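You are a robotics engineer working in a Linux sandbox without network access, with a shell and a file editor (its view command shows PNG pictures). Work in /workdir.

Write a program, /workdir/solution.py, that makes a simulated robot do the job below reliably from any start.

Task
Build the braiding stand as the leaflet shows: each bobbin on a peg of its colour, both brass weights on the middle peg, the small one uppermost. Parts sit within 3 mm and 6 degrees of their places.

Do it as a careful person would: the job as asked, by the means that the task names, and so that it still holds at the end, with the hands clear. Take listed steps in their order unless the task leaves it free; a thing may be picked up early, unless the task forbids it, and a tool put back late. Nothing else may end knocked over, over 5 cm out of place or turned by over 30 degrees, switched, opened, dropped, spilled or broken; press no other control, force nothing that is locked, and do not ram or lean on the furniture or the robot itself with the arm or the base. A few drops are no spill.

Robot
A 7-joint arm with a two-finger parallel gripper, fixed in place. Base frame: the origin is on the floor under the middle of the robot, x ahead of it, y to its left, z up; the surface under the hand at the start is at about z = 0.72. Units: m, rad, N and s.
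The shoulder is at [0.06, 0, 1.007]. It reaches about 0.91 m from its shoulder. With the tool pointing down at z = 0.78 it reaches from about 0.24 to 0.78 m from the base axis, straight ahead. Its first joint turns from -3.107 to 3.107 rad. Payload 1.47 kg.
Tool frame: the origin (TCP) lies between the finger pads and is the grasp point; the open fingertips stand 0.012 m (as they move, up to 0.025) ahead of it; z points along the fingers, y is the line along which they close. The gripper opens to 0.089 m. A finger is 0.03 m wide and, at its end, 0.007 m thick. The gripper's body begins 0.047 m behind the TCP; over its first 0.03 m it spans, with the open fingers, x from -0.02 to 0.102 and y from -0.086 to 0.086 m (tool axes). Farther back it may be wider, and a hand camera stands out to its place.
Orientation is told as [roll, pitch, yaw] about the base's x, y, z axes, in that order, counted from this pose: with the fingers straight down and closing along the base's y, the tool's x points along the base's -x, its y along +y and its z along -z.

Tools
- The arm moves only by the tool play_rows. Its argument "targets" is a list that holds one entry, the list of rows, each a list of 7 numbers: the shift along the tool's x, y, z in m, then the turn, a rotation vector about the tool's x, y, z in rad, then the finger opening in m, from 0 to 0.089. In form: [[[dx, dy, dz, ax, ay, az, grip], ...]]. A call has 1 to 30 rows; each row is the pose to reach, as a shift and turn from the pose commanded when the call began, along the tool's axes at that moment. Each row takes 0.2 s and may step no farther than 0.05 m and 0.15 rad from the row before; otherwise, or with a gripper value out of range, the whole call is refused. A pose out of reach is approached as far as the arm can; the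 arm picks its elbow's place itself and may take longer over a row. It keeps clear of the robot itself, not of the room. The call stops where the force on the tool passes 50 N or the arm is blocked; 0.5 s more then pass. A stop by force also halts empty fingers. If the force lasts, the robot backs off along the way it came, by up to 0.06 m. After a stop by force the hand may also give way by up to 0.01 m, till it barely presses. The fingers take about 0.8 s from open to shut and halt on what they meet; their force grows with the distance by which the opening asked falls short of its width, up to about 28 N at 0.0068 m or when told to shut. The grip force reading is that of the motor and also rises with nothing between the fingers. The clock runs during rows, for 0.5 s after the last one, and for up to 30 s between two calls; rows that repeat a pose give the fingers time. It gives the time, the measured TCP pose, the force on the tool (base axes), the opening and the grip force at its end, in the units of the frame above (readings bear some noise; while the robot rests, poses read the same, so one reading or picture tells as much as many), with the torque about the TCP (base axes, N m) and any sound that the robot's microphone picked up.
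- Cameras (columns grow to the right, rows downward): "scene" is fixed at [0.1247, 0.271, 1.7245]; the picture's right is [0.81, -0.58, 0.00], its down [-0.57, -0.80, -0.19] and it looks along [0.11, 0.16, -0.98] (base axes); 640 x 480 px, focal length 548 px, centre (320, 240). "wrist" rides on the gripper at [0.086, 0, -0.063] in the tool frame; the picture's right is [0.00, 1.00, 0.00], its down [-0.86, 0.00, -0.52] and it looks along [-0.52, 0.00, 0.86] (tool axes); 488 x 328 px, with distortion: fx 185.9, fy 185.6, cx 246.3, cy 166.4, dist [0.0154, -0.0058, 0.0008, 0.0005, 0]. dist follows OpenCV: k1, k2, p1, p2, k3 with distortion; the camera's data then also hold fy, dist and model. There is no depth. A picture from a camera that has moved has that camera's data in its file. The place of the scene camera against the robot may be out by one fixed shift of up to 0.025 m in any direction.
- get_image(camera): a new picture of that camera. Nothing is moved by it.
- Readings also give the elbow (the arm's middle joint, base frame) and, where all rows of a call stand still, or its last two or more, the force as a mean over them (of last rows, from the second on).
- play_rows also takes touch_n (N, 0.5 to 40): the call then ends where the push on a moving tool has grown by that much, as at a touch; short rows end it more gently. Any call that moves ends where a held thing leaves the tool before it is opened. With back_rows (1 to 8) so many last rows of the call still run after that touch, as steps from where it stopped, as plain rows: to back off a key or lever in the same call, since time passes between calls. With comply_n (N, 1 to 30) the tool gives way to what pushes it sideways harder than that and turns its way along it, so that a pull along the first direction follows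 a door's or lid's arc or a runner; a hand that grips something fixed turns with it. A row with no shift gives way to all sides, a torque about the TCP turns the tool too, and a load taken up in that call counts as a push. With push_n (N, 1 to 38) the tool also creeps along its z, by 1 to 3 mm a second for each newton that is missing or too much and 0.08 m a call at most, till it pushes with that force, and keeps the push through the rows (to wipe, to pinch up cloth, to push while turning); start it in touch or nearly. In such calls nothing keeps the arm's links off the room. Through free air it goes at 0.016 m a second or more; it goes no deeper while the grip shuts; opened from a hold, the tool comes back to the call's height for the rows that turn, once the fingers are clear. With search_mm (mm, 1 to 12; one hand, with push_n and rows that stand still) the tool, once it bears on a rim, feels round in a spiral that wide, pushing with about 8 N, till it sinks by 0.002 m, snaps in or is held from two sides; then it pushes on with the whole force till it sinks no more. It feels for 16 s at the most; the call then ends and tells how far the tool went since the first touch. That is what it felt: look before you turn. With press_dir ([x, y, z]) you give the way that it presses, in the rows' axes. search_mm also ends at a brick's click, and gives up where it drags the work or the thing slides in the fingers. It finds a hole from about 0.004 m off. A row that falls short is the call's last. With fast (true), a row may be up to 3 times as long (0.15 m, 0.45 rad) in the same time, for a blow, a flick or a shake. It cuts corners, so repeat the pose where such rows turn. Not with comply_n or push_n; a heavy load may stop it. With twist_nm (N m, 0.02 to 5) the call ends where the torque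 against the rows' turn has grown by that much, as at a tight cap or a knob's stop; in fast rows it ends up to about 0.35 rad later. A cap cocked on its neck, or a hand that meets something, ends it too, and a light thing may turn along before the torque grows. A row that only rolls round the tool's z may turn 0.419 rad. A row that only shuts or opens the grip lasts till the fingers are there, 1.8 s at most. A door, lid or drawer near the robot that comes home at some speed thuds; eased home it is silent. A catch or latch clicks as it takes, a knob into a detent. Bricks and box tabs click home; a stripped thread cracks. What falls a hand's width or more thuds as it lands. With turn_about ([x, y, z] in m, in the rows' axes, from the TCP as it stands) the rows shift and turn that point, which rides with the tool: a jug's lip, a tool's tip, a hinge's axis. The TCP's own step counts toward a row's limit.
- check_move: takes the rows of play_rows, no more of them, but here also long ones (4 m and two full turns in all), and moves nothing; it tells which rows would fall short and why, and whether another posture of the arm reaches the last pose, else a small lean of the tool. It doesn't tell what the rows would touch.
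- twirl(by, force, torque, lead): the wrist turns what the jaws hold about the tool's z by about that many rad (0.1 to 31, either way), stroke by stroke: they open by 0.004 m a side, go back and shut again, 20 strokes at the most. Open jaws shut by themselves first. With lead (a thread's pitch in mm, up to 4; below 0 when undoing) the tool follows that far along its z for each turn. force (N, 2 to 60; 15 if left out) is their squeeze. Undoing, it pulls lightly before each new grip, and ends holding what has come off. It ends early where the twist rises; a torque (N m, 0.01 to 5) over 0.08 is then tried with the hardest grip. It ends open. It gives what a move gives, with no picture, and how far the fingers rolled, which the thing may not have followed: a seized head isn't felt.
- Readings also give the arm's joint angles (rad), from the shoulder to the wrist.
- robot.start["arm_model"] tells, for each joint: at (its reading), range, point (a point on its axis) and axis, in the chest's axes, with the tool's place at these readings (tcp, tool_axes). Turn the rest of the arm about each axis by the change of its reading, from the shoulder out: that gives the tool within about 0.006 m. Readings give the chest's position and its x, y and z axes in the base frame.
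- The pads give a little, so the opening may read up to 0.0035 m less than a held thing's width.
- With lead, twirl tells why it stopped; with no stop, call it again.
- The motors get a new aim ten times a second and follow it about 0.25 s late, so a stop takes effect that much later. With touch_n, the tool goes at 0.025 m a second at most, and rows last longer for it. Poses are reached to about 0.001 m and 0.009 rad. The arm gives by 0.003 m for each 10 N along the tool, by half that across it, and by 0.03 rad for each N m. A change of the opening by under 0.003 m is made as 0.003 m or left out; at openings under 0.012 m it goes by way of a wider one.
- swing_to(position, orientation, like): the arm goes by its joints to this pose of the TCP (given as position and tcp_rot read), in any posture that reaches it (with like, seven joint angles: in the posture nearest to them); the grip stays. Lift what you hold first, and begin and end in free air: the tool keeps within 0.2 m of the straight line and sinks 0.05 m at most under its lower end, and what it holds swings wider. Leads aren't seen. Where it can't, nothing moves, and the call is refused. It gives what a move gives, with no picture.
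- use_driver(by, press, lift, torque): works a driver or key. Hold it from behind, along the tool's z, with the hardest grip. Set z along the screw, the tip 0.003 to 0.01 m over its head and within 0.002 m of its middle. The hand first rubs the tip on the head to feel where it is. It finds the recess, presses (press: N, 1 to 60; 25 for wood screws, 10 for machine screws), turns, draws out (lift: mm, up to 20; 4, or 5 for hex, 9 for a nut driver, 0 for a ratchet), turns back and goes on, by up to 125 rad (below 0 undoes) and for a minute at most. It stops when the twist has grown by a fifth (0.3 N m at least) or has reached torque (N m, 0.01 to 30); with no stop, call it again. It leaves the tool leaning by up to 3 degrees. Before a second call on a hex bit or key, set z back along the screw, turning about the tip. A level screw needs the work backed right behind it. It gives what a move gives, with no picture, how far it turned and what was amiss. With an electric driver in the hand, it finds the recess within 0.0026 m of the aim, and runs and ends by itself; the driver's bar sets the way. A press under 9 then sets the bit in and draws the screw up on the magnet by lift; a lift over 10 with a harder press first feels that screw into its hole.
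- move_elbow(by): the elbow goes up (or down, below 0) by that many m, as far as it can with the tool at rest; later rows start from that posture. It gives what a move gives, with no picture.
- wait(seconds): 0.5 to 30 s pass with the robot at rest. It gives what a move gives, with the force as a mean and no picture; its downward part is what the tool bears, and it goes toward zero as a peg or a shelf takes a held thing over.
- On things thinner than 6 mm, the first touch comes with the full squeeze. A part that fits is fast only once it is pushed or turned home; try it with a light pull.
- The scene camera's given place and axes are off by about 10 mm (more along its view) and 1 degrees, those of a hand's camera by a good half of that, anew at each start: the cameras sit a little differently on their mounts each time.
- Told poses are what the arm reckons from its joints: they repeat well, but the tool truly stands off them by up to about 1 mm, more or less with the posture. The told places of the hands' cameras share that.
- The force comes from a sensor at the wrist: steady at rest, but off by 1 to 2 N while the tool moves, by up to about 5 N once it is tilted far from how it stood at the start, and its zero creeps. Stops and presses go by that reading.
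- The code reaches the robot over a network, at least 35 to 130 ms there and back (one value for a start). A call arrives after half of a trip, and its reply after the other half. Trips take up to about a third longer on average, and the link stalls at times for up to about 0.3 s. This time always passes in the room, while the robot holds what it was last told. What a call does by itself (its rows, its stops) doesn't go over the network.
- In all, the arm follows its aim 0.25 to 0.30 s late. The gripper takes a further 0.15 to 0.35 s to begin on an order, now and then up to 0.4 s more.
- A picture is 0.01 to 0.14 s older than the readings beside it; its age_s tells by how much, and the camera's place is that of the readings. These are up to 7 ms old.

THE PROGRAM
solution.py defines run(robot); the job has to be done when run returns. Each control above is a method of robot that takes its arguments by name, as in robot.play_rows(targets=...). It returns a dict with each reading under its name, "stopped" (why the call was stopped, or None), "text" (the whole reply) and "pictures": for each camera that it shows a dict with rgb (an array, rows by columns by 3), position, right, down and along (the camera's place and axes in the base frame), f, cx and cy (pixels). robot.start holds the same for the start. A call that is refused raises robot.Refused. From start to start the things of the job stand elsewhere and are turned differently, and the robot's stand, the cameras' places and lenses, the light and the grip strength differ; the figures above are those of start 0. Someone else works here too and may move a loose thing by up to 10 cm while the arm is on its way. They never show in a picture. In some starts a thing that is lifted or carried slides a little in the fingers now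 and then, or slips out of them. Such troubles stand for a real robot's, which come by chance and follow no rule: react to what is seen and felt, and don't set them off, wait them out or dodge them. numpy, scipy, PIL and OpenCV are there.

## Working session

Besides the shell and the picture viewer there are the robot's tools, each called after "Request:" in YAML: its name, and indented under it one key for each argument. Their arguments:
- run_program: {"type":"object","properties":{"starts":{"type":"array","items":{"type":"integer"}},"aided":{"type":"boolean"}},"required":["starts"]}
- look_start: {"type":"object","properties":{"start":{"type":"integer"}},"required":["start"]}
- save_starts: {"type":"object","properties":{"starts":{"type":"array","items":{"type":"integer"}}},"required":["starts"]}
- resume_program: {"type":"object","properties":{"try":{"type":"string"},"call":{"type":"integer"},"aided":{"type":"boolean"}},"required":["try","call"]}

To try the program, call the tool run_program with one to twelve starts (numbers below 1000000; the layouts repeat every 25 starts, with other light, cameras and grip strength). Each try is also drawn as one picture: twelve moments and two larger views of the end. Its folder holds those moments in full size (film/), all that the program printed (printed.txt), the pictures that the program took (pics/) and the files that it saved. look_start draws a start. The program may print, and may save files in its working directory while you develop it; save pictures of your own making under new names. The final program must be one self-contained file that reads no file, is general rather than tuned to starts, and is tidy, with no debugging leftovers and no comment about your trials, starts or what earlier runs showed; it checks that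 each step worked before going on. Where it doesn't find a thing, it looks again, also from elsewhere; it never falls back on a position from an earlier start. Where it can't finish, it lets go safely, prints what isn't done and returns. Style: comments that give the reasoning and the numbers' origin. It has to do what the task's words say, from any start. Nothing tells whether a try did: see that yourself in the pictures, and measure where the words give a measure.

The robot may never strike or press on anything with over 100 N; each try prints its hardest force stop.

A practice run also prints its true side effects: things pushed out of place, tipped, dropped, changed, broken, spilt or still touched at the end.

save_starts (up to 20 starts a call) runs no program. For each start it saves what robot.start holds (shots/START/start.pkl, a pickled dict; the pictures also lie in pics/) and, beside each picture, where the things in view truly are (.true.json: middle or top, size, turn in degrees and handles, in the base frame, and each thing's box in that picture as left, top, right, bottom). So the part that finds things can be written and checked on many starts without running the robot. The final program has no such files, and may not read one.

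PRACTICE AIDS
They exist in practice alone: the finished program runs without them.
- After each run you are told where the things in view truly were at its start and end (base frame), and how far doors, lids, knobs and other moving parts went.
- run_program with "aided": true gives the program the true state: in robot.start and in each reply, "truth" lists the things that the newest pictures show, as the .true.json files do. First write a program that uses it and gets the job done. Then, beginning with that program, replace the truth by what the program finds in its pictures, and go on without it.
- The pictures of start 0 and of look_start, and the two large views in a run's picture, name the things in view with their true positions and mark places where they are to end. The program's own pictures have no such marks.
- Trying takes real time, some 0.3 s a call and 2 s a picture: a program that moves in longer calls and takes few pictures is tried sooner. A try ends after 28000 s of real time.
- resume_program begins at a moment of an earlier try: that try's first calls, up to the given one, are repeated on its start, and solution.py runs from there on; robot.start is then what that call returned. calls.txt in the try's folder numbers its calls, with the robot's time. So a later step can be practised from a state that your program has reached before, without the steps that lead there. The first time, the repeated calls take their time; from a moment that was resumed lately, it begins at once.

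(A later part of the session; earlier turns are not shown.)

```bash
cd /workdir && cat src/f_job.py
```

```text
# ------------------------------------------------------------------- the job

HIGH = 1.03  # a height of the TCP that clears the leaflets and the finished stand
GAPE, LET_GO = 0.018, 0.012  # how much wider than a part the fingers open to take it, and to leave it
PATIENCE = 12  # setbacks in a row, with no part fitted, before it gives up


class Job:
    def __init__(self, robot):
        self.robot, self.arm, self.scene = robot, Arm(robot), Scene()
        self.mount = np.zeros(6)  # the correction to the camera's told place
        self.held = None  # a Thing, with its pose in the tool's frame
        self.source = None  # the same Thing as it was before it was taken
        self.unsure = None  # a place that a part was brought over, but not yet seen in
        self.snags = []  # the tool's poses at troubles since the last part was fitted

    # ---- moving and looking

    def look(self):
        picture = self.robot.get_image(camera="wrist")["pictures"]["wrist"]
        return View(picture, self.arm.tool, self.arm.width, self.mount)

    def balls(self):
        balls = hand_balls(max(self.arm.width, self.arm.grip))
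        if self.held:
            part = part_balls(self.held.shape)
            balls = np.vstack([balls, np.column_stack([self.held.pose.out(part[:, :3]), part[:, 3]])])
        return balls

    def travel(self, goal):
        """Up, across and down, by the lowest way that is clear."""
        arm, balls = self.arm, self.balls()
        start, least, way = arm.tool, np.inf, None
        for rise, bulge in itertools.product((0, 0.02, 0.05, 0.09, 0.14, 0.2), (0, -0.06, 0.06, -0.12)):
            cost = 4 * rise + 3 * abs(bulge)
            if cost < least:
                z = max(start.p[2], goal.p[2]) + rise
                up, over = (Pose(at_height(pose.p, z), pose.R) for pose in (start, goal))
                across = [up] + arm.arc(up, over, bulge)
                cost += 3 * self.scene.crowding(across, balls, margin=0.025).max() + max(map(arm.strain, across))
            if cost < least:  # a corner's pose comes twice, or the arm would cut it
                least, way = cost, arm.line(start, up) + across + [over] + arm.line(over, goal)
        arm.aim = start
        arm.play(way)

    def go(self, goal):
        """Travel to goal, from a plain posture if the present one doesn't lead there."""
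        if self.held or not self.arm.wound_up():
            with suppress(OutOfReach):
                return self.travel(goal)
        self.arm.unwind(hang=LEG.height if self.held and self.held.shape is LEG else 0.03)
        return self.travel(goal)

    def view_from(self, radius, azimuth):
        self.go(Pose(at_height(self.arm.shoulder + radius * level(azimuth), HIGH), tool_axes(azimuth, LOOK_DOWN)))
        return self.look()

    def find_base(self):
        """Sweep to both sides till the base shows."""
        scene, known = self.scene, self.scene.base
        ahead = self.arm.azimuth(known.pose.p if known else self.arm.tool.p)
        for radius, aside in itertools.product((0.45, 0.33), (0, 0.5, -0.5, 1.0, -1.0, 1.5, -1.5)):
            view = self.view_from(radius, ahead + aside)
            for base in spot_base(view):
                if known:  # of four turns that look alike, the nearest keeps the colours right
                    base.pose = max(alike(base.pose, BASE), key=lambda pose: pose.R[:, 0] @ known.pose.R[:, 0])
                scene.base = base
                # While the camera's place is uncertain, the base's height is left free.
                if fit(scene.pattern(), [view], [0.01, 0.01, 0.01, 0, 0, 0.1], scene.built()[1:], (5, 3, 2)) > 0.55:
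                    return
            scene.base = known
        raise Trouble("the base is not in sight")

    def survey(self):
        """Look over the table.  The first time, the base also calibrates the camera."""
        arm, scene = self.arm, self.scene
        arm.grip = OPEN
        calibrated = self.mount.any()
        if not calibrated:
            self.find_base()
        azimuth = arm.azimuth(scene.base.pose.p)
        views = [self.view_from(radius, azimuth + aside) for radius, aside in
                 ((0.45, -0.6), (0.45, 0), (0.45, 0.6), (0.58, 0.45), (0.58, 0), (0.58, -0.45))]
        # Turning and tilting the hand tells the camera's shift from the base's place.
        for twist, tilt in ((-1.6, 0.44), (0, 0), (1.6, 0.44)):
            point = scene.base.pose.p - 0.03 * level(azimuth + twist)
            self.go(Pose(at_height(point, 0.99), tool_axes(azimuth + twist, tilt)))
            views.append(self.look())
        if not calibrated:
            self.calibrate(views)
        elif scene.follow_base(views) < 0.5:
            self.find_base()
            scene.follow_base(views, rough=True)
        if self.unsure:  # a part that slipped over its place may have fallen home
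            self.unsure.filled = scene.sits(self.unsure.shape, views, scene.seat(self.unsure))
            self.unsure = None
        scene.leaflet = spot_leaflet(views, scene.base, azimuth) or scene.leaflet
        scene.take_stock(views)
        # Where parts are missing, look from nearer in and from farther round.
        for radius, asides in ((0.32, (0.8, 0, -0.8)), (0.55, (-1.0, -0.2, 0.2, 1.0))):
            if len(scene.loose) < len(scene.free()):
                views += [self.view_from(radius, azimuth + aside) for aside in asides]
                scene.take_stock(views)
        scene.first_views = scene.first_views or views

    def calibrate(self, views):
        """Fit the camera's mount along with the base, and read the discs' colours."""
        scene, reaches = self.scene, (9, 7, 5, 3, 2, 1.5, 1.5)
        if fit(scene.base, views, [0.02, 0.02, 0, 0, 0, 0.1], scene.built(), reaches, self.mount) < 0.6:
            self.mount[:] = 0
            raise Trouble("the base's pattern doesn't match")
        for place in scene.free(BOBBIN):
            ring = scene.base.pose.out(circle(0.7 * DISC_RADIUS, BASE.height, 12, place.at)[0])
            place.colour = colour_at((view, ring) for view in views)

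    # ---- choosing

    def cheapest(self, tools, balls, but=None):
        """The cost of the best of these tool poses, and its index."""
        costs = self.scene.crowding(tools, balls, but) + [self.arm.strain(tool) for tool in tools]
        for snag in self.snags:  # come from another side than the one that failed
            costs += [2 * (apart(tool.p, snag.p) < 0.01 and abs(tool.R[:, 1] @ snag.R[:, 1]) > 0.85) for tool in tools]
        return costs.min(), costs.argmin()

    def way_in(self, seats, shape, grip, but=None):
        """The cost and the tool pose of the best way to bring a part, held like that, to one of the seats."""
        tools = [pose @ grip for seat in seats for pose in alike(seat, shape)]
        cost, best = self.cheapest(tools, hand_balls(grip_width(shape) + LET_GO), but)
        return cost, tools[best]

    def best_grip(self, part, choices, seats=()):
        """The cost, the part's pose and the grip of the best choice, which also has room at one of the seats."""
        found = []
        for grip, cost in choices:
            poses = presentations(part, grip)
            here, best = self.cheapest([pose @ grip for pose in poses], hand_balls(grip_width(part.shape) + GAPE), part)
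            there = self.way_in(seats, part.shape, grip, part)[0] if seats else 0.0
            found.append((cost + here + there, poses[best], grip))
        return min(found, key=lambda choice: choice[0])

    def hemmed_in(self, part):
        """Whether a toppled part is much harder to take for setting it upright than for carrying it."""
        righting, carrying = (self.best_grip(part, ways(part.shape))[0] for ways in (righting_grips, carrying_grips))
        return righting > carrying + 0.3

    def place_for(self, part):
        """The farthest that suits it, which then doesn't stand in the way of the next."""
        places = [place for place in self.scene.free(part.shape) if place.suits(part)]
        if part.lies():  # the hand will come from the side, so room counts most
            choices = righting_grips(part.shape)
            return min(places, key=lambda place: self.best_grip(part, choices, [self.scene.seat(place)])[0])
        return max(places, key=lambda place: apart(self.scene.seat(place).p, part.pose.p))

    def next_part(self):
        shape, base = self.scene.free()[0].shape, self.scene.base

        def rank(part):
            if base.distance(part.middle()) < 0.02:  # it has fallen onto the base, where it is in the way
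                return 0, 0.0
            if shape is LEG:  # a toppled one needs room at its socket; the nearest has a free way there
                return 2 - part.lies(), apart(part.pose.p, base.pose.p)
            # A toppled bobbin needs room where it lies.  The farthest needs the
            # most tilt, for which the base has room while it is empty.
            return 2 + part.lies(), -self.arm.radius(part.pose.p)

        parts = [part for part in self.scene.loose if part.shape is shape]
        if shape is BOBBIN:
            parts = [part for part in parts if any(place.suits(part) for place in self.scene.free(BOBBIN))]
        if not parts:
            raise Trouble(f"no {shape.name} is in sight")
        return min(parts, key=rank)

    # ---- picking up

    def pick(self, part, choices, seats=()):
        arm, scene, shape = self.arm, self.scene, part.shape
        _, part.pose, grip = self.best_grip(part, choices, seats)
        arm.grip = grip_width(shape) + GAPE
        self.go((part.pose @ grip).shifted(0.055 * UP))
        # Look from above, and again with the part between the fingers.
        self.follow(part, 0.006)
        tool = part.pose @ grip
        arm.reach(Pose(at_height(tool.p, arm.tool.p[2] - 0.005), tool.R))
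        if arm.shift((tool.p[2] - arm.tool.p[2]) * UP, step=0.01, touch=6):
            raise Trouble(f"the fingers met something beside the {shape.name}")
        if not part.lies():  # seen end on, a lying part tells little
            self.follow(part, 0.003)
        if np.linalg.norm((part.pose @ grip).p - arm.tool.p) > 0.0015:
            arm.reach(part.pose @ grip)
        # Closing centres the part between the pads and squares it to them.
        seen = arm.tool.inverse() @ part.pose
        axis = seen.R[:, 2]
        hold = Pose([seen.p[0], grip.inverse().p[1], seen.p[2]], turn(np.cross(axis, axis * [1, 0, 1])) @ seen.R)
        arm.set_grip(0)
        if abs(arm.width - grip_width(shape)) > 0.004:
            raise Trouble(f"the fingers didn't close on the {shape.name}")
        scene.loose.remove(part)
        if shape is not TOP and part.middle()[2] < TABLE + 0.022:
            scene.vacated.append(at_height(part.middle(), TABLE))
        self.held, self.source = Thing(shape, hold, pivot=hold.into([0, 0, 0.01])), part
        arm.shift(0.045 * UP, step=0.012)

    def follow(self, part, within):
        """Fit a loose part anew, in case it has been moved."""
        if locate(part, [self.look()], self.scene.things(), within) < 0.35:
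            raise Trouble(f"the {part.shape.name} is not where it was")

    # ---- putting in place

    def in_hand(self):
        return self.arm.tool @ self.held.pose

    def check_hold(self):
        if abs(self.arm.width - grip_width(self.held.shape)) > 0.005:
            raise Trouble(f"the {self.held.shape.name} has left the pads")

    def measure_held(self, view):
        """Fit the held part as it should be, as if it had slid, and as if it had also swung."""
        self.check_hold()
        shape, fits = self.held.shape, []
        spin = 0.02 * (shape is TOP)
        for doubt, slide, swing in ((0, 0, 0), (0.08, 0.012, 0), (0.2, 0.012, 0.2)):
            part = replace(self.held, pose=self.in_hand())
            if slide:  # the pads leave it free along x and z, and to turn about y
                search(part, [view], [0.002 + 0.015 * swing, 0, slide, 0, swing, 3 * spin], count=4000)
            # A small part's tilt is known better from its grasp than a picture tells it.
            tilt = 0.015 if swing or shape in (LEG, TOP) else 0
            share = fit(part, [view], [0.002, 0.001, 0.002 if slide else 0.0005, tilt / 3, tilt, spin])
            fits.append((share - doubt, part))
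        share, part = max(fits, key=lambda pair: pair[0])
        if share < 0.35:
            raise Trouble(f"the {shape.name} has shifted in the fingers")
        self.held.pose = self.arm.tool.inverse() @ part.pose
        return part

    def measure(self):
        """Fit base and held part in one picture, so that the camera's errors cancel."""
        view = self.look()
        part = self.measure_held(view)
        if self.scene.follow_base([view], part) < 0.45:
            raise Trouble("the base is not where it was")
        if part.shape is TOP:
            self.scene.follow_legs(view, part)

    def nearest(self, seat):
        """The seat's pose that the held part reaches with the least turning."""
        now = self.in_hand()
        if self.held.shape is TOP:
            return max(alike(seat, TOP), key=lambda pose: pose.R[:, 0] @ now.R[:, 0])
        return Pose(seat.p, turn(np.cross(now.R[:, 2], seat.R[:, 2])) @ now.R)

    def line_up(self, place):
        """Bring the held part 5 mm over its fit; returns its pose when home."""
        for _ in range(4):
            if place.shape is TOP:  # over its place, it hides the stand
                self.measure_held(self.look())
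            else:
                self.measure()
            seat = self.nearest(self.scene.seat(place))
            hover = seat.shifted((place.lead + 0.005) * UP)
            near = np.linalg.norm(hover.p - self.in_hand().p) < 0.003
            self.arm.reach(hover @ self.held.pose.inverse(), still=2)
            if near:
                break
        return seat

    def put(self, place):
        arm, scene = self.arm, self.scene
        tool = self.way_in([scene.seat(place)], place.shape, self.held.pose.inverse())[1]
        tool = tool.shifted((place.lead + 0.025) * UP)
        if place.shape is TOP:  # first look at the legs, past the top's rim
            self.go(tool.shifted(0.02 * UP + 0.13 * np.sign(self.held.pose.p[1]) * tool.R[:, 1]))
            self.measure()
        self.go(tool)
        self.unsure = place
        # A chamfer catches within 1.5 mm, so tries 2 mm apart leave no gap.
        for aside in [np.zeros(3)] * 2 + [0.002 * level(k * np.pi / 3) for k in range(6)]:
            seat = self.line_up(place)
            if self.press_home(seat.shifted(aside), place.lead):
                break
            # It stands on the rim, which tells how far it has slid in the fingers.
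            slid = self.in_hand().p[2] - seat.p[2] - place.lead
            if 0.0015 < abs(slid) < 0.015:
                self.held.pose = arm.tool.inverse() @ self.in_hand().shifted(-slid * UP)
            arm.shift((seat.p[2] + place.lead + 0.005 - self.in_hand().p[2]) * UP, step=0.005, still=1)
        else:
            raise Trouble(f"the {place.shape.name} doesn't go into its fit")
        self.release()
        view = self.look()
        if place.shape is not TOP:  # pressing may have nudged the base
            scene.follow_base([view], Thing(place.shape, seat))
            seat = scene.seat(place)
        if not scene.sits(place.shape, [view], seat):
            raise Trouble(f"the {place.shape.name} doesn't sit in its place")
        place.filled, self.unsure = True, None

    def press_home(self, seat, lead):
        """Lower the part into its fit.  A chamfer pushes it towards the middle: follow that push."""
        arm = self.arm
        error = (seat.p - self.in_hand().p) * [1, 1, 0]
        if np.linalg.norm(error) > 0.0007:  # a row lands up to 1 mm off
            arm.shift(error, still=2)
        rest, was_in = arm.force, False
        for _ in range(7):
            # 7 N is well over the sensor's error, and too little to drag the base far.
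            arm.shift((seat.p[2] - 0.001 - self.in_hand().p[2]) * UP, step=0.002, touch=7)
            self.check_hold()
            # A part that is well into its fit and still binds slides home once it is let go.
            left = self.in_hand().p[2] - seat.p[2]
            if left < 0.0015 or was_in:
                return True
            was_in = left < lead - 0.009
            arm.shift(-0.002 * UP, still=3)
            push = arm.force - rest
            aside = np.hypot(*push[:2])
            if aside > max(0.4, 0.15 * push[2]):
                arm.shift(0.0006 * push * [1, 1, 0] / aside + 0.002 * UP, still=1)
            elif push[2] > 1.2:
                break
        return was_in

    def release(self):
        self.held = None
        self.arm.set_grip(max(self.arm.grip, self.arm.width + LET_GO))
        with suppress(OutOfReach):
            self.arm.shift(0.05 * UP, step=0.012, still=1)

    def set_down(self, tool):
        """Lower the held part till it touches, about at that tool pose, and let go."""
        self.go(tool.shifted(0.035 * UP))
        self.arm.shift(-0.05 * UP, step=0.003, touch=4)
        self.release()

    # ---- recovering

    def set_out(self, part):
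        """Bring a toppled part to a free spot of the table: on its end, or still lying if it is hemmed in."""
        scene, shape = self.scene, part.shape
        others = [thing for thing in scene.things() if thing is not part]
        spots = [Pose(point) for point in scene.vacated + [at_height(part.middle(), TABLE)]
                 if min(other.distance(point + 0.01 * UP) for other in others) > 0.035]
        if not spots:
            raise Trouble(f"there is no room to set the {shape.name} down")
        if self.hemmed_in(part):
            self.pick(part, carrying_grips(shape))
            rest = lying(shape)
        else:
            self.pick(part, righting_grips(shape), spots)
            rest = Pose(np.zeros(3))
        tools = [pose @ rest @ self.held.pose.inverse() for spot in spots for pose in alike(spot, shape)]
        tool = tools[self.cheapest(tools, self.balls())[1]]
        part = replace(part, pose=tool @ self.held.pose)
        self.set_down(tool)
        scene.loose.append(part)

    def put_back(self):
        """Empty the hand: a part that is still held goes back where it came from."""
        arm = self.arm
        if not self.held or arm.width < 0.005:
            return self.release()
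        arm.rise_to(arm.tool.p[2] + 0.03)
        tool = self.source.pose @ self.held.pose.inverse()
        if self.held.shape is not LEG or self.source.lies():
            return self.set_down(tool)
        self.go(tool.shifted(0.04 * UP))
        arm.reach(tool.shifted((TENON + 0.005) * UP), still=2)
        self.press_home(self.source.pose, TENON)
        return self.release()

    # ---- the whole

    def build(self):
        scene, setbacks, known = self.scene, 0, False
        while scene.free() and setbacks < PATIENCE:
            try:
                if not known:
                    if setbacks:
                        self.put_back()
                    self.survey()
                    known = True
                    continue
                part = self.next_part()
                # A bobbin held from the side has no room among the others; a leg has.
                if part.lies() and (part.shape is BOBBIN or self.hemmed_in(part)):
                    self.set_out(part)
                    setbacks += 1
                else:
                    place = self.place_for(part)
                    self.pick(part, (righting_grips if part.lies() else grips)(part.shape), [scene.seat(place)])
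                    self.put(place)
                    setbacks, self.snags = 0, []
            except (Trouble, self.robot.Refused) as trouble:
                print(f"Looking again: {trouble}")
                self.snags.append(self.arm.tool)
                setbacks, known = setbacks + 1, False

    def withdraw(self):
        """Leave the hand empty and clear of the stand, and say what is left to do."""
        for step in [self.put_back] * bool(self.scene.free()) + [lambda: self.arm.rise_to(HIGH)]:
            with suppress(Trouble, self.robot.Refused):
                step()
        left = Counter(place.shape.name for place in self.scene.free())
        if left:
            print("Not fitted: " + ", ".join(f"{count} x {name}" for name, count in left.items()))
        else:
            print("The stand is built.")


def run(robot):
    job = Job(robot)
    job.build()
    job.withdraw()
```

```bash
cd /workdir && cat src/a_head.py src/b_shapes.py src/c_view.py
```

```text
"""Build the braiding stand as its leaflet shows.

Order (leaflet): large weight, small weight, eight bobbins, four legs, top.

Everything is found with the wrist camera.  The base is a known pattern, so it
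also serves to calibrate that camera's mount.  Each part is measured once more
in the fingers, right over its place, so that errors of the camera and of the
arm cancel; the last millimetre is felt along the chamfer of the fit.
Lengths are in m, angles in rad, forces in N, all in the robot's base frame.
"""
import itertools
from collections import Counter
from contextlib import suppress
from dataclasses import dataclass, replace

import cv2
import numpy as np
from scipy.spatial.transform import Rotation

UP = np.array([0.0, 0.0, 1.0])
TABLE = 0.72  # height of the table, from the robot's description


class Trouble(Exception):
    """A step did not work as planned."""


class OutOfReach(Trouble):
    """A row fell short of its pose."""


# ------------------------------------------------------------------ geometry

def turn(vector):
    return Rotation.from_rotvec(vector).as_matrix()


def turn_between(a, b):
    """Rotation vector (base axes) that takes the axes a to the axes b."""
    return Rotation.from_matrix(b @ a.T).as_rotvec()


def wrap(angle):
    return (angle + np.pi) % (2 * np.pi) - np.pi


def level(angle):
    """The level unit vector of that compass angle."""
    return np.array([np.cos(angle), np.sin(angle), 0.0])


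def compass(vector):
    return np.arctan2(vector[1], vector[0])


def angle_between(a, b):
    return float(np.arctan2(np.linalg.norm(np.cross(a, b)), a @ b))


def apart(a, b):
    """Distance between two points as seen from above."""
    return float(np.hypot(a[0] - b[0], a[1] - b[1]))


def at_height(point, z):
    return np.array([point[0], point[1], z])


class Pose:
    """A place p and axes R (as columns); a @ b is b, given in a's frame."""

    def __init__(self, p, R=np.eye(3)):
        self.p, self.R = np.array(p, float), np.array(R, float)

    def __matmul__(self, other):
        return Pose(self.p + self.R @ other.p, self.R @ other.R)

    def inverse(self):
        return Pose(-self.R.T @ self.p, self.R.T)

    def out(self, points):
        return np.asarray(points) @ self.R.T + self.p

    def into(self, points):
        return (np.asarray(points) - self.p) @ self.R

    def shifted(self, by):
        return Pose(self.p + by, self.R)

    def nudged(self, step):
        """Shifted by step[:3] and turned by step[3:], both in its own axes."""
        return self @ Pose(step[:3], turn(step[3:]))

    def lean(self):
        """Angle of its z axis from the vertical."""
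        return float(np.arccos(np.clip(self.R[2, 2], -1, 1)))




# -------------------------------------------------------------------- shapes
# A shape has its origin in the middle of its underside.  It gives its outline
# as seen from an eye (points and tangents, for the fit to a picture) and the
# distance of points from it (for hidden edges and for the hand's clearance).

def circle(radius, z, count, centre=(0.0, 0.0)):
    angle = (np.arange(count) + 0.5) * 2 * np.pi / count
    out = np.column_stack([np.cos(angle), np.sin(angle), np.zeros(count)])
    return at_height(centre, z) + radius * out, np.cross(UP, out)


def segment(a, b, count):
    along = np.subtract(b, a)
    points = a + along * (np.arange(count)[:, None] + 0.5) / count
    return points, np.tile(along / np.linalg.norm(along), (count, 1))


def joined(curves):
    return tuple(np.vstack(part) for part in zip(*curves))


class Turned:
    """A turned part, the same either way up.

    `half` is its profile, as (radius, height), from the underside to the middle.
    With `sharp`, the rims of its ends also show where both their faces are in sight.
    """

    def __init__(self, name, height, half, holes=(), sharp=False):
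        self.name, self.height, self.holes = name, height, holes
        self.profile = np.array(half + [(r, height - z) for r, z in reversed(half)])
        self.radius = self.profile[:, 0].max()
        self.half = np.array([self.radius, self.radius, height / 2])
        sides = np.diff(self.profile, axis=0)
        sides /= np.linalg.norm(sides, axis=1, keepdims=True)
        self.normals = np.vstack([(0, -1), sides[:, ::-1] * [1, -1], (0, 1)])
        below, above = self.normals[:-1].T, self.normals[1:].T
        self.corners = below[0] * above[1] < below[1] * above[0]  # the hollow ones
        self.corners[[1, -2]] |= sharp

    def outline(self, eye):
        curves = [circle(r, self.height, 16 if r < 0.01 else 32, at) for at, r in self.holes]
        for (radius, z), corner, below, above in zip(self.profile, self.corners, self.normals, self.normals[1:]):
            # A rim shows where just one of its two faces is turned to the eye,
            # or both are and they meet in a corner.
            points, tangents = circle(radius, z, int(np.clip(2400 * radius, 16, 80)))
            sight = eye - points
            sight = np.column_stack([(sight * np.cross(tangents, UP)).sum(1), sight[:, 2]])
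            faces = (sight @ below > 0).astype(int) + (sight @ above > 0)
            shows = (faces == 1) | ((faces == 2) & corner)
            curves.append((points[shows], tangents[shows]))
        for (radius, bottom), (next_radius, top) in zip(self.profile, self.profile[1:]):
            if radius == next_radius and np.hypot(*eye[:2]) > 2 * radius:
                for side in (-1, 1):
                    foot = radius * level(compass(eye) + side * np.arccos(radius / np.hypot(*eye[:2])))
                    curves.append(segment(foot + bottom * UP, foot + top * UP, int((top - bottom) / 0.006) + 1))
        return joined(curves)

    def distance(self, points):
        z = points[..., 2]
        out = np.hypot(points[..., 0], points[..., 1]) - np.interp(z, *self.profile.T[::-1])
        return np.maximum(out, np.maximum(-z, z - self.height))


class Ring(Turned):
    """The stand's top: a disc with a wide middle hole, its edges chamfered, and four small holes."""

    def __init__(self, name, height, radius, bore, chamfer):
        super().__init__(name, height, [(radius - chamfer, 0), (radius, chamfer)],
                         [(at, SOCKET_RADIUS) for at in SOCKETS])
        self.bore, self.chamfer = bore, chamfer

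    def outline(self, eye):
        return joined([super().outline(eye)]
                      + [circle(self.bore, z, 32) for z in (self.chamfer, self.height - self.chamfer)])

    def distance(self, points):
        return np.maximum(super().distance(points), self.bore - np.hypot(points[..., 0], points[..., 1]))


class Block:
    def __init__(self, name, length, width, height):
        self.name, self.height = name, height
        self.half = np.array([length, width, height]) / 2

    def distance(self, points):
        return (np.abs(points - self.half * UP) - self.half).max(-1)


class Board(Block):
    """The stand's base; its outline is the pattern on its upper face.

    Of a disc with a bobbin on it, only a faint rim is left: the bobbin's hole stands in for it.
    """

    def __init__(self, bobbins=()):
        super().__init__("base", 0.204, 0.204, 0.024)
        self.bobbins = bobbins

    def outline(self, eye):
        corners = [self.half[0] * np.sqrt(2) * level(a) + self.height * UP for a in DIAGONALS]
        bare = [peg for peg in PEGS if all(apart(peg, at) > BORE for at in self.bobbins)]
        return joined([circle(DISC_RADIUS, self.height, 24, at) for at in bare]
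                      + [circle(BORE, self.height + BOBBIN.height, 16, at) for at in self.bobbins]
                      + [circle(SOCKET_RADIUS, self.height, 16, at) for at in SOCKETS]
                      + [segment(corners[k - 1], corners[k], 24) for k in range(4)])


@dataclass(eq=False)
class Thing:
    shape: object
    pose: Pose
    colour: np.ndarray = None  # of a bobbin's thread
    pivot: tuple = (0.0, 0.0, 0.0)  # the point, in its own frame, that it would turn about

    def distance(self, points):
        return self.shape.distance(self.pose.into(points))

    def middle(self):
        return self.pose.out(self.shape.half * UP)

    def lies(self):
        """Whether it has toppled; its x axis is then the upright one."""
        return self.pose.lean() > np.pi / 4

    def bounds(self):
        """The lowest and highest corner of an upright box round it."""
        half = np.abs(self.pose.R) @ self.shape.half
        return self.middle() - half, self.middle() + half

    def nudged(self, steps):
        """Places and axes after shifts steps[..., :3] and turns steps[..., 3:] in its own axes."""
        turns = turn(steps[..., 3:])
        return self.pose.out(steps[..., :3] + self.pivot - turns @ self.pivot), self.pose.R @ turns


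# The kit's measures, taken from pictures of its parts.
DIAGONALS = np.pi / 4 + np.arange(4) * np.pi / 2
SOCKETS = [0.0594 * level(a) for a in DIAGONALS]  # the top's holes match them
PEGS = [0.0838 * level(k * np.pi / 2 + side * 0.3674) for k in range(4) for side in (-1, 1)]
DISC_RADIUS, SOCKET_RADIUS, BORE, TENON = 0.0205, 0.0063, 0.0042, 0.018
PEG_HEIGHT, MIDDLE_PEG_HEIGHT = 0.0215, 0.030  # over the base's face
BASE = Board()
LARGE = Turned("large weight", 0.013, [(0.0192, 0), (0.020, 0.0008)], [((0, 0), BORE)], sharp=True)
SMALL = Turned("small weight", 0.013, [(0.0137, 0), (0.0145, 0.0008)], [((0, 0), BORE)], sharp=True)
BOBBIN = Turned("bobbin", 0.036, [(0.0155, 0), (0.017, 0.0015), (0.017, 0.005), (0.015, 0.005)],
                [((0, 0), BORE)], sharp=True)
LEG = Turned("leg", 0.186, [(0.0046, 0), (0.006, 0.0018), (0.006, TENON), (0.0095, TENON)])
TOP = Ring("top", 0.018, 0.080, 0.027, 0.002)
PEG = Turned("peg", PEG_HEIGHT, [(BORE, 0)])
MIDDLE_PEG = Turned("peg", MIDDLE_PEG_HEIGHT, [(BORE, 0)])
LEAFLET = Block("leaflet", 0.15, 0.42, 0.31)  # a tent card; its face leans back
LEAFLET_LEAN = 0.5


# ------------------------------------------------------------------ pictures

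class View:
    """One wrist picture.  `mount` is the correction to the camera's told place."""

    def __init__(self, picture, tool, opening, mount):
        self.rgb = np.asarray(picture["rgb"], np.float32)
        left, _, right = np.linalg.svd(np.column_stack([picture[k] for k in ("right", "down", "along")]))
        self.told = Pose(picture["position"], left @ right)
        self.focal = np.array([picture["f"], picture.get("fy", picture["f"])])
        self.centre = np.array([picture["cx"], picture["cy"]])
        self.lens = picture.get("dist", np.zeros(5))
        self.tool, self.opening = tool, opening
        # Logarithms, so that differences don't depend on the light.  The table is
        # greenish; wood and brass are warmer, unless a glare has bleached them.
        self.log = np.log(self.rgb + 8)
        self.hue = self.log - self.log.mean(2, keepdims=True)
        glare = np.clip((self.rgb[..., 0] - 215) / 40, 0, 1)
        self.warmth = self.log[..., 0] - self.log[..., 1] + 0.2 * glare
        self.set_mount(mount)

    def set_mount(self, mount):
        """Also masks the fingers, by a wide margin while the mount is unknown."""
        self.camera = self.told.nudged(mount)
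        margin = 0.0015 if mount.any() else 0.008
        mask = np.zeros(self.warmth.shape, np.uint8)
        body = self.project(self.tool.out([0.022 + margin, 0, -0.047 + margin]))[1]  # it may fill the lowest rows
        mask[2:min(int(body), len(mask) - 2), 2:-2] = 1
        tip = tip_ahead(self.opening)
        for side, (near, far) in itertools.product((-1, 1), zip(FINGER, FINGER[1:])):
            corners = [(x, side * (self.opening / 2 + y), tip - back + (margin if back == 0 else 0))
                       for x in (-0.015 - margin, 0.015 + margin)
                       for back, thick in (near, far) for y in (-margin / 2, thick + margin)]
            hull = cv2.convexHull(self.project(self.tool.out(corners)).round().astype(np.int32))
            cv2.fillConvexPoly(mask, hull, 0)
        self.clear = mask.astype(np.float32)

    def project(self, points, camera=None):
        ray = (camera or self.camera).into(points)
        x, y = np.moveaxis(ray[..., :2] / np.maximum(ray[..., 2:], 1e-3), -1, 0)
        k1, k2, p1, p2, k3 = self.lens
        r2 = np.minimum(x * x + y * y, 4.0)  # the lens model holds only within the picture
        gain = 1 + r2 * (k1 + r2 * (k2 + r2 * k3))
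        bent = [x * gain + 2 * p1 * x * y + p2 * (r2 + 2 * x * x),
                y * gain + 2 * p2 * x * y + p1 * (r2 + 2 * y * y)]
        return np.stack(bent, -1) * self.focal + self.centre

    @staticmethod
    def sample(image, pixels, smooth=cv2.INTER_LINEAR):
        grid = pixels.reshape(len(pixels), -1, 2).astype(np.float32)
        values = cv2.remap(image, grid, None, smooth)
        return values.reshape(pixels.shape[:-1] + image.shape[2:])

    def at(self, image, points):
        """The image's values at these points, and whether the points are in sight."""
        pixels = np.clip(self.project(points), -1e4, 1e4)
        return self.sample(image, pixels), self.sample(self.clear, pixels) > 0.99

    def in_sight(self, points, others, own=None):
        """Whether none of the others hides each of these points, which lie on `own`."""
        seen = self.at(self.clear, points)[1]
        sight = self.camera.p - points
        sight /= np.linalg.norm(sight, axis=1, keepdims=True)
        for other in others:
            # Follow the lines of sight through the heights that the other fills.
            low, high = other.bounds()
            ends = np.maximum(([low[2], high[2]] - points[:, 2:]) / np.maximum(sight[:, 2:], 0.1), 0.003)
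            first, last = (points + sight * ends[:, [k]] for k in (0, 1))
            near = seen & (np.maximum(first, last) > low).all(1) & (np.minimum(first, last) < high).all(1)
            if near.any():
                gaps = other.distance(np.linspace(first[near], last[near], 24)).min(0)
                seen[near] = gaps > (-0.0007 if other is own else 0.001)
        return seen

    def outline(self, thing, others=()):
        """Those points of the thing's outline that nothing hides, and their tangents."""
        points, tangents = thing.shape.outline(thing.pose.into(self.camera.p))
        seen = self.in_sight(thing.pose.out(points), {thing, *others}, thing)
        return points[seen], tangents[seen]

    def across(self, points, tangents):
        """Pixels of the points, and the outline's unit normals there."""
        pixels = self.project(points)
        along = self.project(points + 1e-4 * tangents) - pixels
        along /= np.linalg.norm(along, axis=-1, keepdims=True) + 1e-12
        return pixels, along[..., ::-1] * [1, -1]

    def edges(self, points, tangents, reach):
        """The strongest change of colour within `reach` pixels across the outline."""
        pixels, normals = self.across(points, tangents)
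        steps = np.arange(-reach - 1.5, reach + 1.51, 0.25)
        line = pixels[:, None] + steps[:, None] * normals[:, None]
        beside = normals[:, None, ::-1] * [1, -1]
        colour = sum(self.sample(self.rgb, line + k * beside, cv2.INTER_CUBIC) for k in (-0.8, 0, 0.8)) / 3
        change = np.linalg.norm(colour[:, 8:] - colour[:, :-8], axis=2)  # over 2 px, the blur's width
        best = change[:, 2:-2].argmax(1) + 2
        before, peak, after = (change[np.arange(len(best)), best + k] for k in (-2, 0, 2))
        offset = steps[best + 4] + 0.25 * (after - before) / np.maximum(2 * peak - before - after, 1e-6)
        found = (peak >= np.maximum(before, after)) & (peak > 10)  # grain stays under 10
        return pixels + offset[:, None] * normals, normals, found


def fit(thing, views, spread, others=(), reaches=(4, 2.5, 1.5, 1.5), mount=None):
    """Move the thing till its outline lies on the pictures' edges.

    `spread` is how far it may lie from where it was (three shifts, three turns,
    in its own axes).  A `mount` that is given is fitted along with it.
    Returns the share of the outline that is borne out.
    """
    start = replace(thing)
    spread = np.r_[spread, [] if mount is None else [0.01] * 3 + [0.02] * 3] + 1e-7
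    step = np.r_[np.zeros(6), [] if mount is None else mount] / spread

    def misses(step, matches):
        step = step * spread
        pose = Pose(*start.nudged(step[:6]))
        return np.concatenate([
            ((view.project(pose.out(points), None if mount is None else view.told.nudged(step[6:]))
              - pixels) * normals).sum(1) for view, points, pixels, normals in matches])

    for reach in reaches:
        matches, total = [], 0
        for view in views:
            points, tangents = view.outline(thing, others)
            if len(points):
                pixels, normals, found = view.edges(thing.pose.out(points), tangents @ thing.pose.R.T, reach)
                matches.append((view, points[found], pixels[found], normals[found]))
                total += len(points)
        if total < 12:
            return 0.0
        for round_ in range(6):  # Gauss-Newton; weights after Cauchy, so that stray edges count little
            miss = misses(step, matches)
            if round_ == 0:
                slope = np.column_stack([(misses(step + 1e-3 * unit, matches) - miss) / 1e-3
                                         for unit in np.eye(len(step))])
            weighted = slope.T / ((0.2 * reach) ** 2 + miss ** 2)
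            step = step - np.linalg.solve(weighted @ slope + np.eye(len(step)), weighted @ miss + step)
        thing.pose = Pose(*start.nudged((step * spread)[:6]))
        if mount is not None:
            mount[:] = (step * spread)[6:]
            for view in views:
                view.set_mount(mount)
    return float((np.abs(misses(step, matches)) < 0.7).sum() / max(total, 40))


def search(thing, views, spread, others=(), count=1500):
    """Move the thing to that pose within `spread` whose outline has most contrast."""
    steps = np.random.default_rng(0).uniform(-1, 1, (count, 6)) * spread
    steps[0] = 0
    (places, axes), score = thing.nudged(steps), np.zeros(count)
    for view in views:
        points, tangents = view.outline(thing, others)
        if len(points):
            pixels, normals = view.across(points @ axes.swapaxes(1, 2) + places[:, None], tangents @ axes.swapaxes(1, 2))
            change = view.sample(view.log, pixels + 1.5 * normals) - view.sample(view.log, pixels - 1.5 * normals)
            score += (np.linalg.norm(change, axis=-1).clip(0, 0.6) * view.sample(view.clear, pixels)).sum(1)
    thing.pose = Pose(places[score.argmax()], axes[score.argmax()])
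```

```bash
cd /workdir && cat src/c2_find.py src/d_arm.py
```

```text
# ------------------------------------------------------------ finding things

class Map:
    """A level square, cut into cells, onto which pictures are laid."""

    def __init__(self, centre, half, cell):
        self.cell, self.floor = cell, centre[2]
        steps = np.arange(-half, half + cell / 2, cell)
        self.x, self.y = np.meshgrid(centre[0] + steps, centre[1] + steps)

    def points(self, height):
        return np.dstack([self.x, self.y, np.full_like(self.x, self.floor + height)])

    def value(self, image, points):
        cells = (points[..., :2] - [self.x[0, 0], self.y[0, 0]]) / self.cell
        column, row = np.moveaxis(np.clip(cells.round().astype(int), 0, len(image) - 1), -1, 0)
        return image[row, column]

    def moved(self, image, by):
        """At each cell, the image's value `by` farther on."""
        shift = np.float32([[1, 0, -by[0] / self.cell], [0, 1, -by[1] / self.cell]])
        return cv2.warpAffine(image, shift, image.shape[1::-1], borderMode=cv2.BORDER_REPLICATE)

    def ring_mean(self, image, seen, inner, outer):
        """Mean of what is in sight on a ring round each cell, and the share in sight."""
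        steps = np.arange(-np.ceil(outer / self.cell), np.ceil(outer / self.cell) + 1) * self.cell
        radius = np.hypot(*np.meshgrid(steps, steps))
        kernel = np.float32((radius >= inner) & (radius <= outer))
        total, share = (cv2.filter2D(np.float32(part), -1, kernel / kernel.sum(), borderType=cv2.BORDER_CONSTANT)
                        for part in (image * seen, seen))
        return total / np.maximum(share, 1e-3), share

    def peaks(self, score, least, gap, count):
        """The highest places of the score, at least `gap` apart."""
        score, found = score.copy(), []
        while len(found) < count and score.max() > least:
            best = np.unravel_index(score.argmax(), score.shape)
            found.append(np.array([self.x[best], self.y[best], self.floor]))
            score[np.hypot(self.x - self.x[best], self.y - self.y[best]) < gap] = 0
        return found


def spot_base(view, count=3):
    """Places of a warm square of the base's size, on cooler ground: likeliest first."""
    area = Map(at_height(view.camera.p, TABLE), 0.5, 0.004)
    warmth, seen = view.at(view.warmth, area.points(BASE.height))
    warmth = cv2.GaussianBlur(np.where(seen, warmth.clip(-0.2, 0.3), np.nan), (3, 3), 0)
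    half, yaws, scores = BASE.half[0], np.radians(np.arange(0, 90, 4)), []
    for yaw in yaws:
        sides = []
        for axes in (turn((yaw + k * np.pi / 2) * UP) for k in range(4)):
            steps = [area.moved(warmth, axes @ [half - 0.007, y, 0]) - area.moved(warmth, axes @ [half + 0.009, y, 0])
                     for y in (-0.093, -0.07, 0, 0.07, 0.093)]  # between the coloured discs
            sides.append(np.nan_to_num(steps).clip(0, 0.3).mean(0))
        scores.append(np.mean(sides, 0))
    best = np.argmax(scores, 0)
    return [Thing(BASE, Pose(point, turn(yaws[area.value(best, point)] * UP)))
            for point in area.peaks(np.max(scores, 0), 0.12, 0.03, count)]


def spot_discs(shape, views, area, count):
    """Places where pictures agree on a round face of that size with a dark hole.

    The face is warmer than the table, and paler than the base.
    """
    hole, scores, weights = TOP.bore if shape is TOP else BORE, [], []
    for view in views:
        points = area.points(shape.height)
        light, seen = view.at(view.log[..., 0], points)
        cue = view.at(view.warmth, points)[0] / 0.25 if area.floor < TABLE + 0.02 else light / 0.6
        face, share = area.ring_mean(cue, seen, hole + 0.002, shape.radius - 0.002)
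        round_it = area.ring_mean(cue, seen, shape.radius + 0.002, shape.radius + 0.007)[0]
        in_hole, hole_share = area.ring_mean(light, seen, 0, 0.6 * hole)
        dark = area.ring_mean(light, seen, hole + 0.002, min(3 * hole, shape.radius))[0] - in_hole
        scores.append(np.sqrt(np.clip(face - round_it, 0, 1) * np.clip(dark / 0.6, 0, 1)))
        # Near, steep views count most.
        steep = (view.camera.p[2] - area.floor) / np.linalg.norm(points - view.camera.p, axis=-1)
        weights.append((np.minimum(share, hole_share) > 0.6) * steep ** 3)
    score = np.sum(np.multiply(scores, weights), 0) / np.maximum(np.sum(weights, 0), 0.3)
    return [Thing(shape, Pose(point)) for point in area.peaks(score, 0.2, 1.5 * shape.radius, count)]


def spot_legs(views, area, count):
    """Places where pictures agree on an upright, warm bar of a leg's width."""
    total, weight = 0, 0
    for view in views:
        side = np.cross(UP, area.points(0) - view.camera.p)
        side *= 1.8 * LEG.radius / (np.linalg.norm(side, axis=-1, keepdims=True) + 1e-9)
        for z in np.linspace(0.03, 0.16, 8):
            (left, _), (middle, seen), (right, _) = (
                view.at(view.warmth, area.points(z) + k * side) for k in (-1, 0, 1))
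            total = total + seen * np.clip((middle - (left + right) / 2) / 0.25, 0, 1)
            weight = weight + seen
    return [Thing(LEG, Pose(point)) for point in area.peaks(total / np.maximum(weight, 16), 0.2, 0.025, count)]


def spot_lying(shape, views, area, count):
    """Places where pictures agree on the pale wood along the upper side of a toppled part."""
    if shape is LEG:  # (paler, darker) points: a leg is paler than what is beside it
        pairs = [((x, 0), (x, y)) for x in (-0.05, -0.017, 0.017, 0.05) for y in (-0.018, 0.018)]
    else:  # and a bobbin's flanges are paler than its thread
        pairs = [((side * 0.0155, y), (side * 0.006, y)) for side in (-1, 1) for y in (-0.006, 0.006)]
    total, weight = 0, 0
    for view in views:
        colour, seen = view.at(view.log, area.points(1.8 * shape.radius))
        total, weight = total + colour * seen[..., None], weight + seen[..., None]
    colour = np.float32(total / np.maximum(weight, 1))
    yaws, scores = np.arange(0, np.pi, 0.1 if shape is LEG else 0.2), []
    for yaw in yaws:
        axes = turn(yaw * UP)[:2, :2]
        steps = [(area.moved(colour, axes @ pale) - area.moved(colour, axes @ dark)).max(-1) for pale, dark in pairs]
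        scores.append(np.min(steps, 0) * (weight[..., 0] > 1))
    best, found = np.argmax(scores, 0), []
    for point in area.peaks(np.max(scores, 0), 0.1, 0.03, count):
        axis = level(yaws[area.value(best, point)])
        middle = Pose(point + shape.radius * UP, np.column_stack([-UP, np.cross(UP, axis), axis]))
        found.append(Thing(shape, middle @ Pose(-shape.half * UP), pivot=shape.half * UP))
    return found


def spot_leaflet(views, base, azimuth):
    """The leaflet by its foot: a line of its width, white behind, beyond the base."""
    ahead, along = np.meshgrid(np.arange(0.11, 0.45, 0.003), np.arange(-0.5, 0.5, 0.003))
    best = (None, 0.25)
    for facing in azimuth + np.radians(np.arange(-45, 46, 2)):
        axes = turn(facing * UP)
        points = Pose(base.pose.p, axes).out(np.dstack([ahead, along, 0 * ahead]))
        total, count = 0, 0
        for view in views:
            light, seen = view.at(view.log[..., 0], points)
            both = seen & np.roll(seen, 2, 1) & np.roll(seen, -2, 1)
            total = total + both * np.clip(np.roll(light, -2, 1) - np.roll(light, 2, 1), 0, 0.7)
            count = count + both
        step = np.float32(total / np.maximum(count, 1))
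        score = cv2.blur(step, (1, int(2 * LEAFLET.half[1] / 0.003)))[:, 2:-2]
        if score.max() > best[1]:
            foot = points[:, 2:-2][np.unravel_index(score.argmax(), score.shape)]
            face = Pose(foot, axes @ turn([0, LEAFLET_LEAN, 0]))
            best = (Thing(LEAFLET, face @ Pose([LEAFLET.half[0] - 0.005, 0, 0])), score.max())
    return best[0]


def colour_at(sights):
    """The hue at the points of these (view, points) pairs; None if all are out of sight."""
    hues = [hue[seen] for hue, seen in (view.at(view.hue, points) for view, points in sights) if seen.any()]
    return np.median(np.vstack(hues), 0) if hues else None


def thread_colour(bobbin, views, others):
    """Read where the band of thread between the flanges shows widest; a narrow one blurs into the wood."""
    bands = []
    for view in views:
        eye = bobbin.pose.into(view.camera.p) - BOBBIN.half * UP
        out = np.hypot(*eye[:2]) - 0.015
        hidden = 0.002 * abs(eye[2]) / max(out, 1e-4)  # by the nearer flange
        pixels = (0.026 - hidden) * max(out, 0) * view.focal[0] / (eye @ eye)
        middle = BOBBIN.half[2] - np.sign(eye[2]) * hidden / 2
        points = bobbin.pose.out([0.015 * level(compass(eye) + a) + middle * UP for a in (-0.3, 0, 0.3)])
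        if pixels > 3 and view.in_sight(points, set(others) - {bobbin}).all():
            bands.append((pixels, view, points))
    return colour_at((view, points) for _, view, points in sorted(bands, key=lambda band: -band[0])[:5])


def is_brass(weight, views):
    """Brass has far more green than blue in it, except where a glare bleaches it."""
    face = weight.pose.out(circle(0.6 * weight.shape.radius, weight.shape.height, 12)[0])
    colours = [np.median(colour[seen], 0) for colour, seen in (view.at(view.log, face) for view in views) if seen.any()]
    return any(green - blue > 0.4 for _, green, blue in colours)


class Clutter:
    """Whatever else covers the table, taken to be as high as a gear or a block."""

    HEIGHT = 0.035

    def __init__(self, views, base, known):
        self.area = Map(base.pose.p, 0.6, 0.003)
        points = self.area.points(0)
        hues, seen = map(np.array, zip(*(view.at(view.hue, points) for view in views)))
        near = np.linalg.norm(points - base.pose.p, axis=-1) < 0.25
        around = hues[seen & near & (base.distance(points) > 0.01)]
        table = np.median(around[around[:, 1] > around[:, 0]], 0)
        # A cell is bare if any picture shows the table's hue there.
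        like = (np.linalg.norm(hues - table, axis=-1) < 0.13) & (hues[..., 1] > 0.45 * table[1])
        bare = (seen & like).any(0) | ~seen.any(0)
        for thing in known:
            bare |= thing.distance(self.area.points(0.01)) < 0.012
        covered = cv2.morphologyEx(np.uint8(~bare), cv2.MORPH_OPEN, np.ones((4, 4), np.uint8))
        self.gap = cv2.distanceTransform(1 - covered, cv2.DIST_L2, 3) * self.area.cell

    def distance(self, points):
        return np.maximum(self.area.value(self.gap, points), points[..., 2] - TABLE - self.HEIGHT)


# ------------------------------------------------------------------- the arm

OPEN = 0.089  # widest opening
PAD = 0.015  # half a finger's width
FINGER = [(0, 0.007), (0.035, 0.013), (0.05, 0.025), (0.075, 0.04)]  # behind its tip: how thick
STRAIGHT_DOWN = np.diag([-1.0, 1.0, -1.0])  # tool axes at roll = pitch = yaw = 0
LOOK_DOWN = 0.54  # the tilt at which the camera looks straight down


def tool_axes(heading, tilt):
    """Tool axes with the camera on the side `heading` and the fingers tilted that way."""
    x = np.cos(tilt) * level(heading) + np.sin(tilt) * UP
    z = np.sin(tilt) * level(heading) - np.cos(tilt) * UP
    return np.column_stack([x, np.cross(z, x), z])


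def heading_of(axes):
    return compass(axes[:, 1]) + np.pi / 2


def tip_ahead(opening):
    """How far the fingertips stand ahead of the TCP.

    They ride on links of 0.055 m, which gives the stated 0.012 m when open
    and 0.025 m when nearly shut.
    """
    return np.sqrt(0.055 ** 2 - (opening / 2 - 0.009) ** 2) - 0.030


def hand_balls(opening):
    """Balls (x, y, z, radius; tool axes) that fill the hand, its camera and the wrist."""
    tip, half = tip_ahead(opening), opening / 2
    balls = [(0.086, 0, -0.068, 0.02), (0.07, 0, -0.11, 0.012), (0, 0, -0.067, 0.02),
             (0, 0, -0.19, 0.045), (0, 0, -0.25, 0.06)]
    for side in (-1, 1):
        balls += [(x, side * (half + 0.002 + 0.17 * back), tip - back, 0.005)
                  for x in (-0.01, 0, 0.01) for back in (0.005, 0.017, 0.03)]
        balls += [(0, side * (half + 0.01), tip - 0.05, 0.016),
                  (0, side * max(half + 0.02, 0.04), tip - 0.08, 0.022),
                  (0, side * 0.025, -0.11, 0.04), (0, side * 0.025, -0.15, 0.04)]
    return np.array(balls)


class Arm:
    """Turns poses in the base frame into rows, and keeps the last readings."""

    def __init__(self, robot):
        self.robot = robot
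        self.read(robot.start)
        self.aim = self.tool  # the pose last commanded
        self.grip = OPEN
        self.shoulder = np.add(robot.start["chest position"], robot.start["arm_model"]["point"][1])

    def read(self, reply):
        axes = Rotation.from_euler("xyz", reply["tcp_rot"]).as_matrix() @ STRAIGHT_DOWN
        self.tool = Pose(reply["position"], axes)
        self.force = np.array(reply.get("mean force", reply["wrist_force"]), float)
        self.width = reply["gripper_width"]
        self.joints = np.array(reply["joint angles"])

    def rows(self, poses):
        steps = [self.aim.inverse() @ pose for pose in poses]
        return [[*s.p.tolist(), *Rotation.from_matrix(s.R).as_rotvec().tolist(), self.grip]
                for s in steps]

    def play(self, poses, touch=None):
        """Go through the poses, 30 to a call.

        With `touch` (N) it ends where it meets something, and returns whether
        it did.  Without, any stop is a trouble.
        """
        for first in range(0, len(poses), 30):
            part = poses[first:first + 30]
            reply = self.robot.play_rows(targets=[self.rows(part)], **({"touch_n": touch} if touch else {}))
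            self.read(reply)
            stopped, short = reply["stopped"], any(key.startswith("out of reach") for key in reply)
            if not stopped and not short:
                self.aim = part[-1]
                continue
            # The commanded pose is now the measured one, or its foot on the rows' line.
            way = part[-1].p - self.aim.p
            if stopped and "row's line" in stopped and way @ way > 0:
                self.aim = self.aim.shifted(way * ((self.tool.p - self.aim.p) @ way) / (way @ way))
            else:
                self.aim = self.tool
            if not stopped:
                raise OutOfReach("a pose is out of reach")
            if not touch:
                raise Trouble(stopped.split(";")[0])
            return True
        return False

    @staticmethod
    def line(start, goal, step=0.03):
        """Poses on a straight line, within the 0.05 m and 0.15 rad that a row may take."""
        spin = turn_between(start.R, goal.R)
        count = int(max(np.linalg.norm(goal.p - start.p) / step, np.linalg.norm(spin) / 0.13)) + 1
        return [Pose(start.p + (goal.p - start.p) * k, turn(spin * k) @ start.R)
                for k in np.arange(1, count + 1) / count]

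    def shift(self, by, step=0.03, still=0, touch=None):
        """Shift the commanded pose; two or more still rows give a mean force."""
        goal = self.aim.shifted(by)
        return self.play(self.line(self.aim, goal, step) + [goal] * still, touch)

    def reach(self, goal, still=0):
        """Go straight to goal, making up for how far the tool stands off its aim."""
        self.aim = self.tool
        self.play(self.line(self.aim, goal) + [goal] * still)

    def rise_to(self, z):
        """Straight up, as far as the arm can."""
        with suppress(OutOfReach):
            self.shift(max(0.0, z - self.tool.p[2]) * UP)

        self.grip = float(np.clip(opening, 0.0, OPEN))
        with suppress(OutOfReach):  # the fingers move all the same
            self.play([self.aim])

    def azimuth(self, point):
        return compass(point - self.shoulder)

    def radius(self, point):
        return apart(point, self.shoulder)

    def arc(self, start, goal, bulge=0.0):
        """Poses on an arc round the shoulder, which bulges outwards by that much.

        The last joint's angle is about azimuth less heading and ends at half a
        turn, so the heading is counted from the azimuth and never passes that.
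        """
        def polar(pose):
            azimuth = self.azimuth(pose.p)
            twist = wrap(heading_of(pose.R) - azimuth)
            rest = turn_between(STRAIGHT_DOWN, turn((np.pi - heading_of(pose.R)) * UP) @ pose.R)
            return np.r_[self.radius(pose.p), azimuth, pose.p[2], twist, rest]

        a, b = polar(start), polar(goal)
        if abs(a[3]) > 2 and a[3] * self.joints[6] > 0:
            a[3] -= 2 * np.pi * np.sign(a[3])
        d = b - a
        length = np.linalg.norm([abs(d[0]) + np.pi * abs(bulge), d[1] * (max(a[0], b[0]) + abs(bulge)), d[2]])
        count = int(max(length / 0.03, (abs(d[1] + d[3]) + np.linalg.norm(d[4:])) / 0.12)) + 1
        poses = []
        for share in np.arange(1, count + 1) / count:
            radius, azimuth, z, twist, *rest = a + d * share
            point = self.shoulder + (radius + bulge * np.sin(np.pi * share)) * level(azimuth)
            poses.append(Pose(at_height(point, z), turn((azimuth + twist - np.pi) * UP) @ turn(rest) @ STRAIGHT_DOWN))
        return poses

    def strain(self, tool):
        """A cost that passes 1 as the pose nears the arm's limits.

        By the arm's model, the last axis meets the wrist 0.247 m behind the TCP
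        and 0.076 m beside its centre.  Upper arm and forearm are 0.298 m and
        0.351 m long, and the forearm's axis is 0.22 rad steeper than its line.
        """
        span = tool.p - 0.247 * tool.R[:, 2] - self.shoulder
        length, radius = np.linalg.norm(span), np.hypot(*span[:2])
        stretch = length - 0.076 * np.linalg.norm(np.cross(span / length, tool.R[:, 2]))
        twist = abs(wrap(heading_of(tool.R) - compass(span)))
        # The wrist has to stay bent inwards or sideways: near straight, the arm
        # swings through to a mirrored posture, and the tool leaves its line.
        outwards, sideways, down = tool.R[:, 2] @ turn(compass(span) * UP) * [1, 1, -1]
        tilt = np.arctan2(outwards, down)
        x, z = radius - 0.076 * np.cos(tilt), span[2] - 0.076 * np.sin(tilt)
        cosine = (x * x + z * z + 0.351 ** 2 - 0.298 ** 2) / (2 * 0.351 * np.hypot(x, z))
        bend = np.arctan2(x, -z) - np.arccos(min(cosine, 1)) - 0.22 - tilt + 0.6 * abs(sideways)
        return (max(0, (stretch - 0.60) / 0.035) ** 4
                + max(0, (0.28 - radius) / 0.08) ** 4  # near its column the arm has to dodge itself
                + 0.04 * twist ** 2 + max(0, (twist - 2.2) / 0.3) ** 4
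                + np.clip((0.25 - bend) / 0.15, 0, 2) ** 2)

    def wound_up(self):
        """Whether the wrist is bent the wrong way, or the shoulder has drifted round towards the column."""
        return self.joints[5] < -0.25 or abs(self.joints[0] - self.azimuth(self.tool.p)) > 2.0

    def unwind(self, hang):
        """Rise and swing to a plain posture, elbow up; what is held hangs that far under the TCP."""
        azimuth = self.azimuth(self.tool.p)
        clear = TABLE + 0.26 + hang  # the stand's 0.2 m, and the swing may sink by 0.05 m
        point = at_height(self.shoulder + 0.45 * level(azimuth), clear + 0.1)
        self.rise_to(clear + 0.01)
        with suppress(OutOfReach):
            self.reach(Pose(point, self.tool.R))
        if self.tool.p[2] < clear:
            raise Trouble("the arm can't rise")
        angles = Rotation.from_matrix(tool_axes(azimuth, LOOK_DOWN) @ STRAIGHT_DOWN.T).as_euler("xyz")
        self.read(self.robot.swing_to(position=point.tolist(), orientation=angles.tolist(),
                                      like=[float(azimuth), -0.5, 0, 2.3, 0, 0.8, 0]))
        self.aim = self.tool
```

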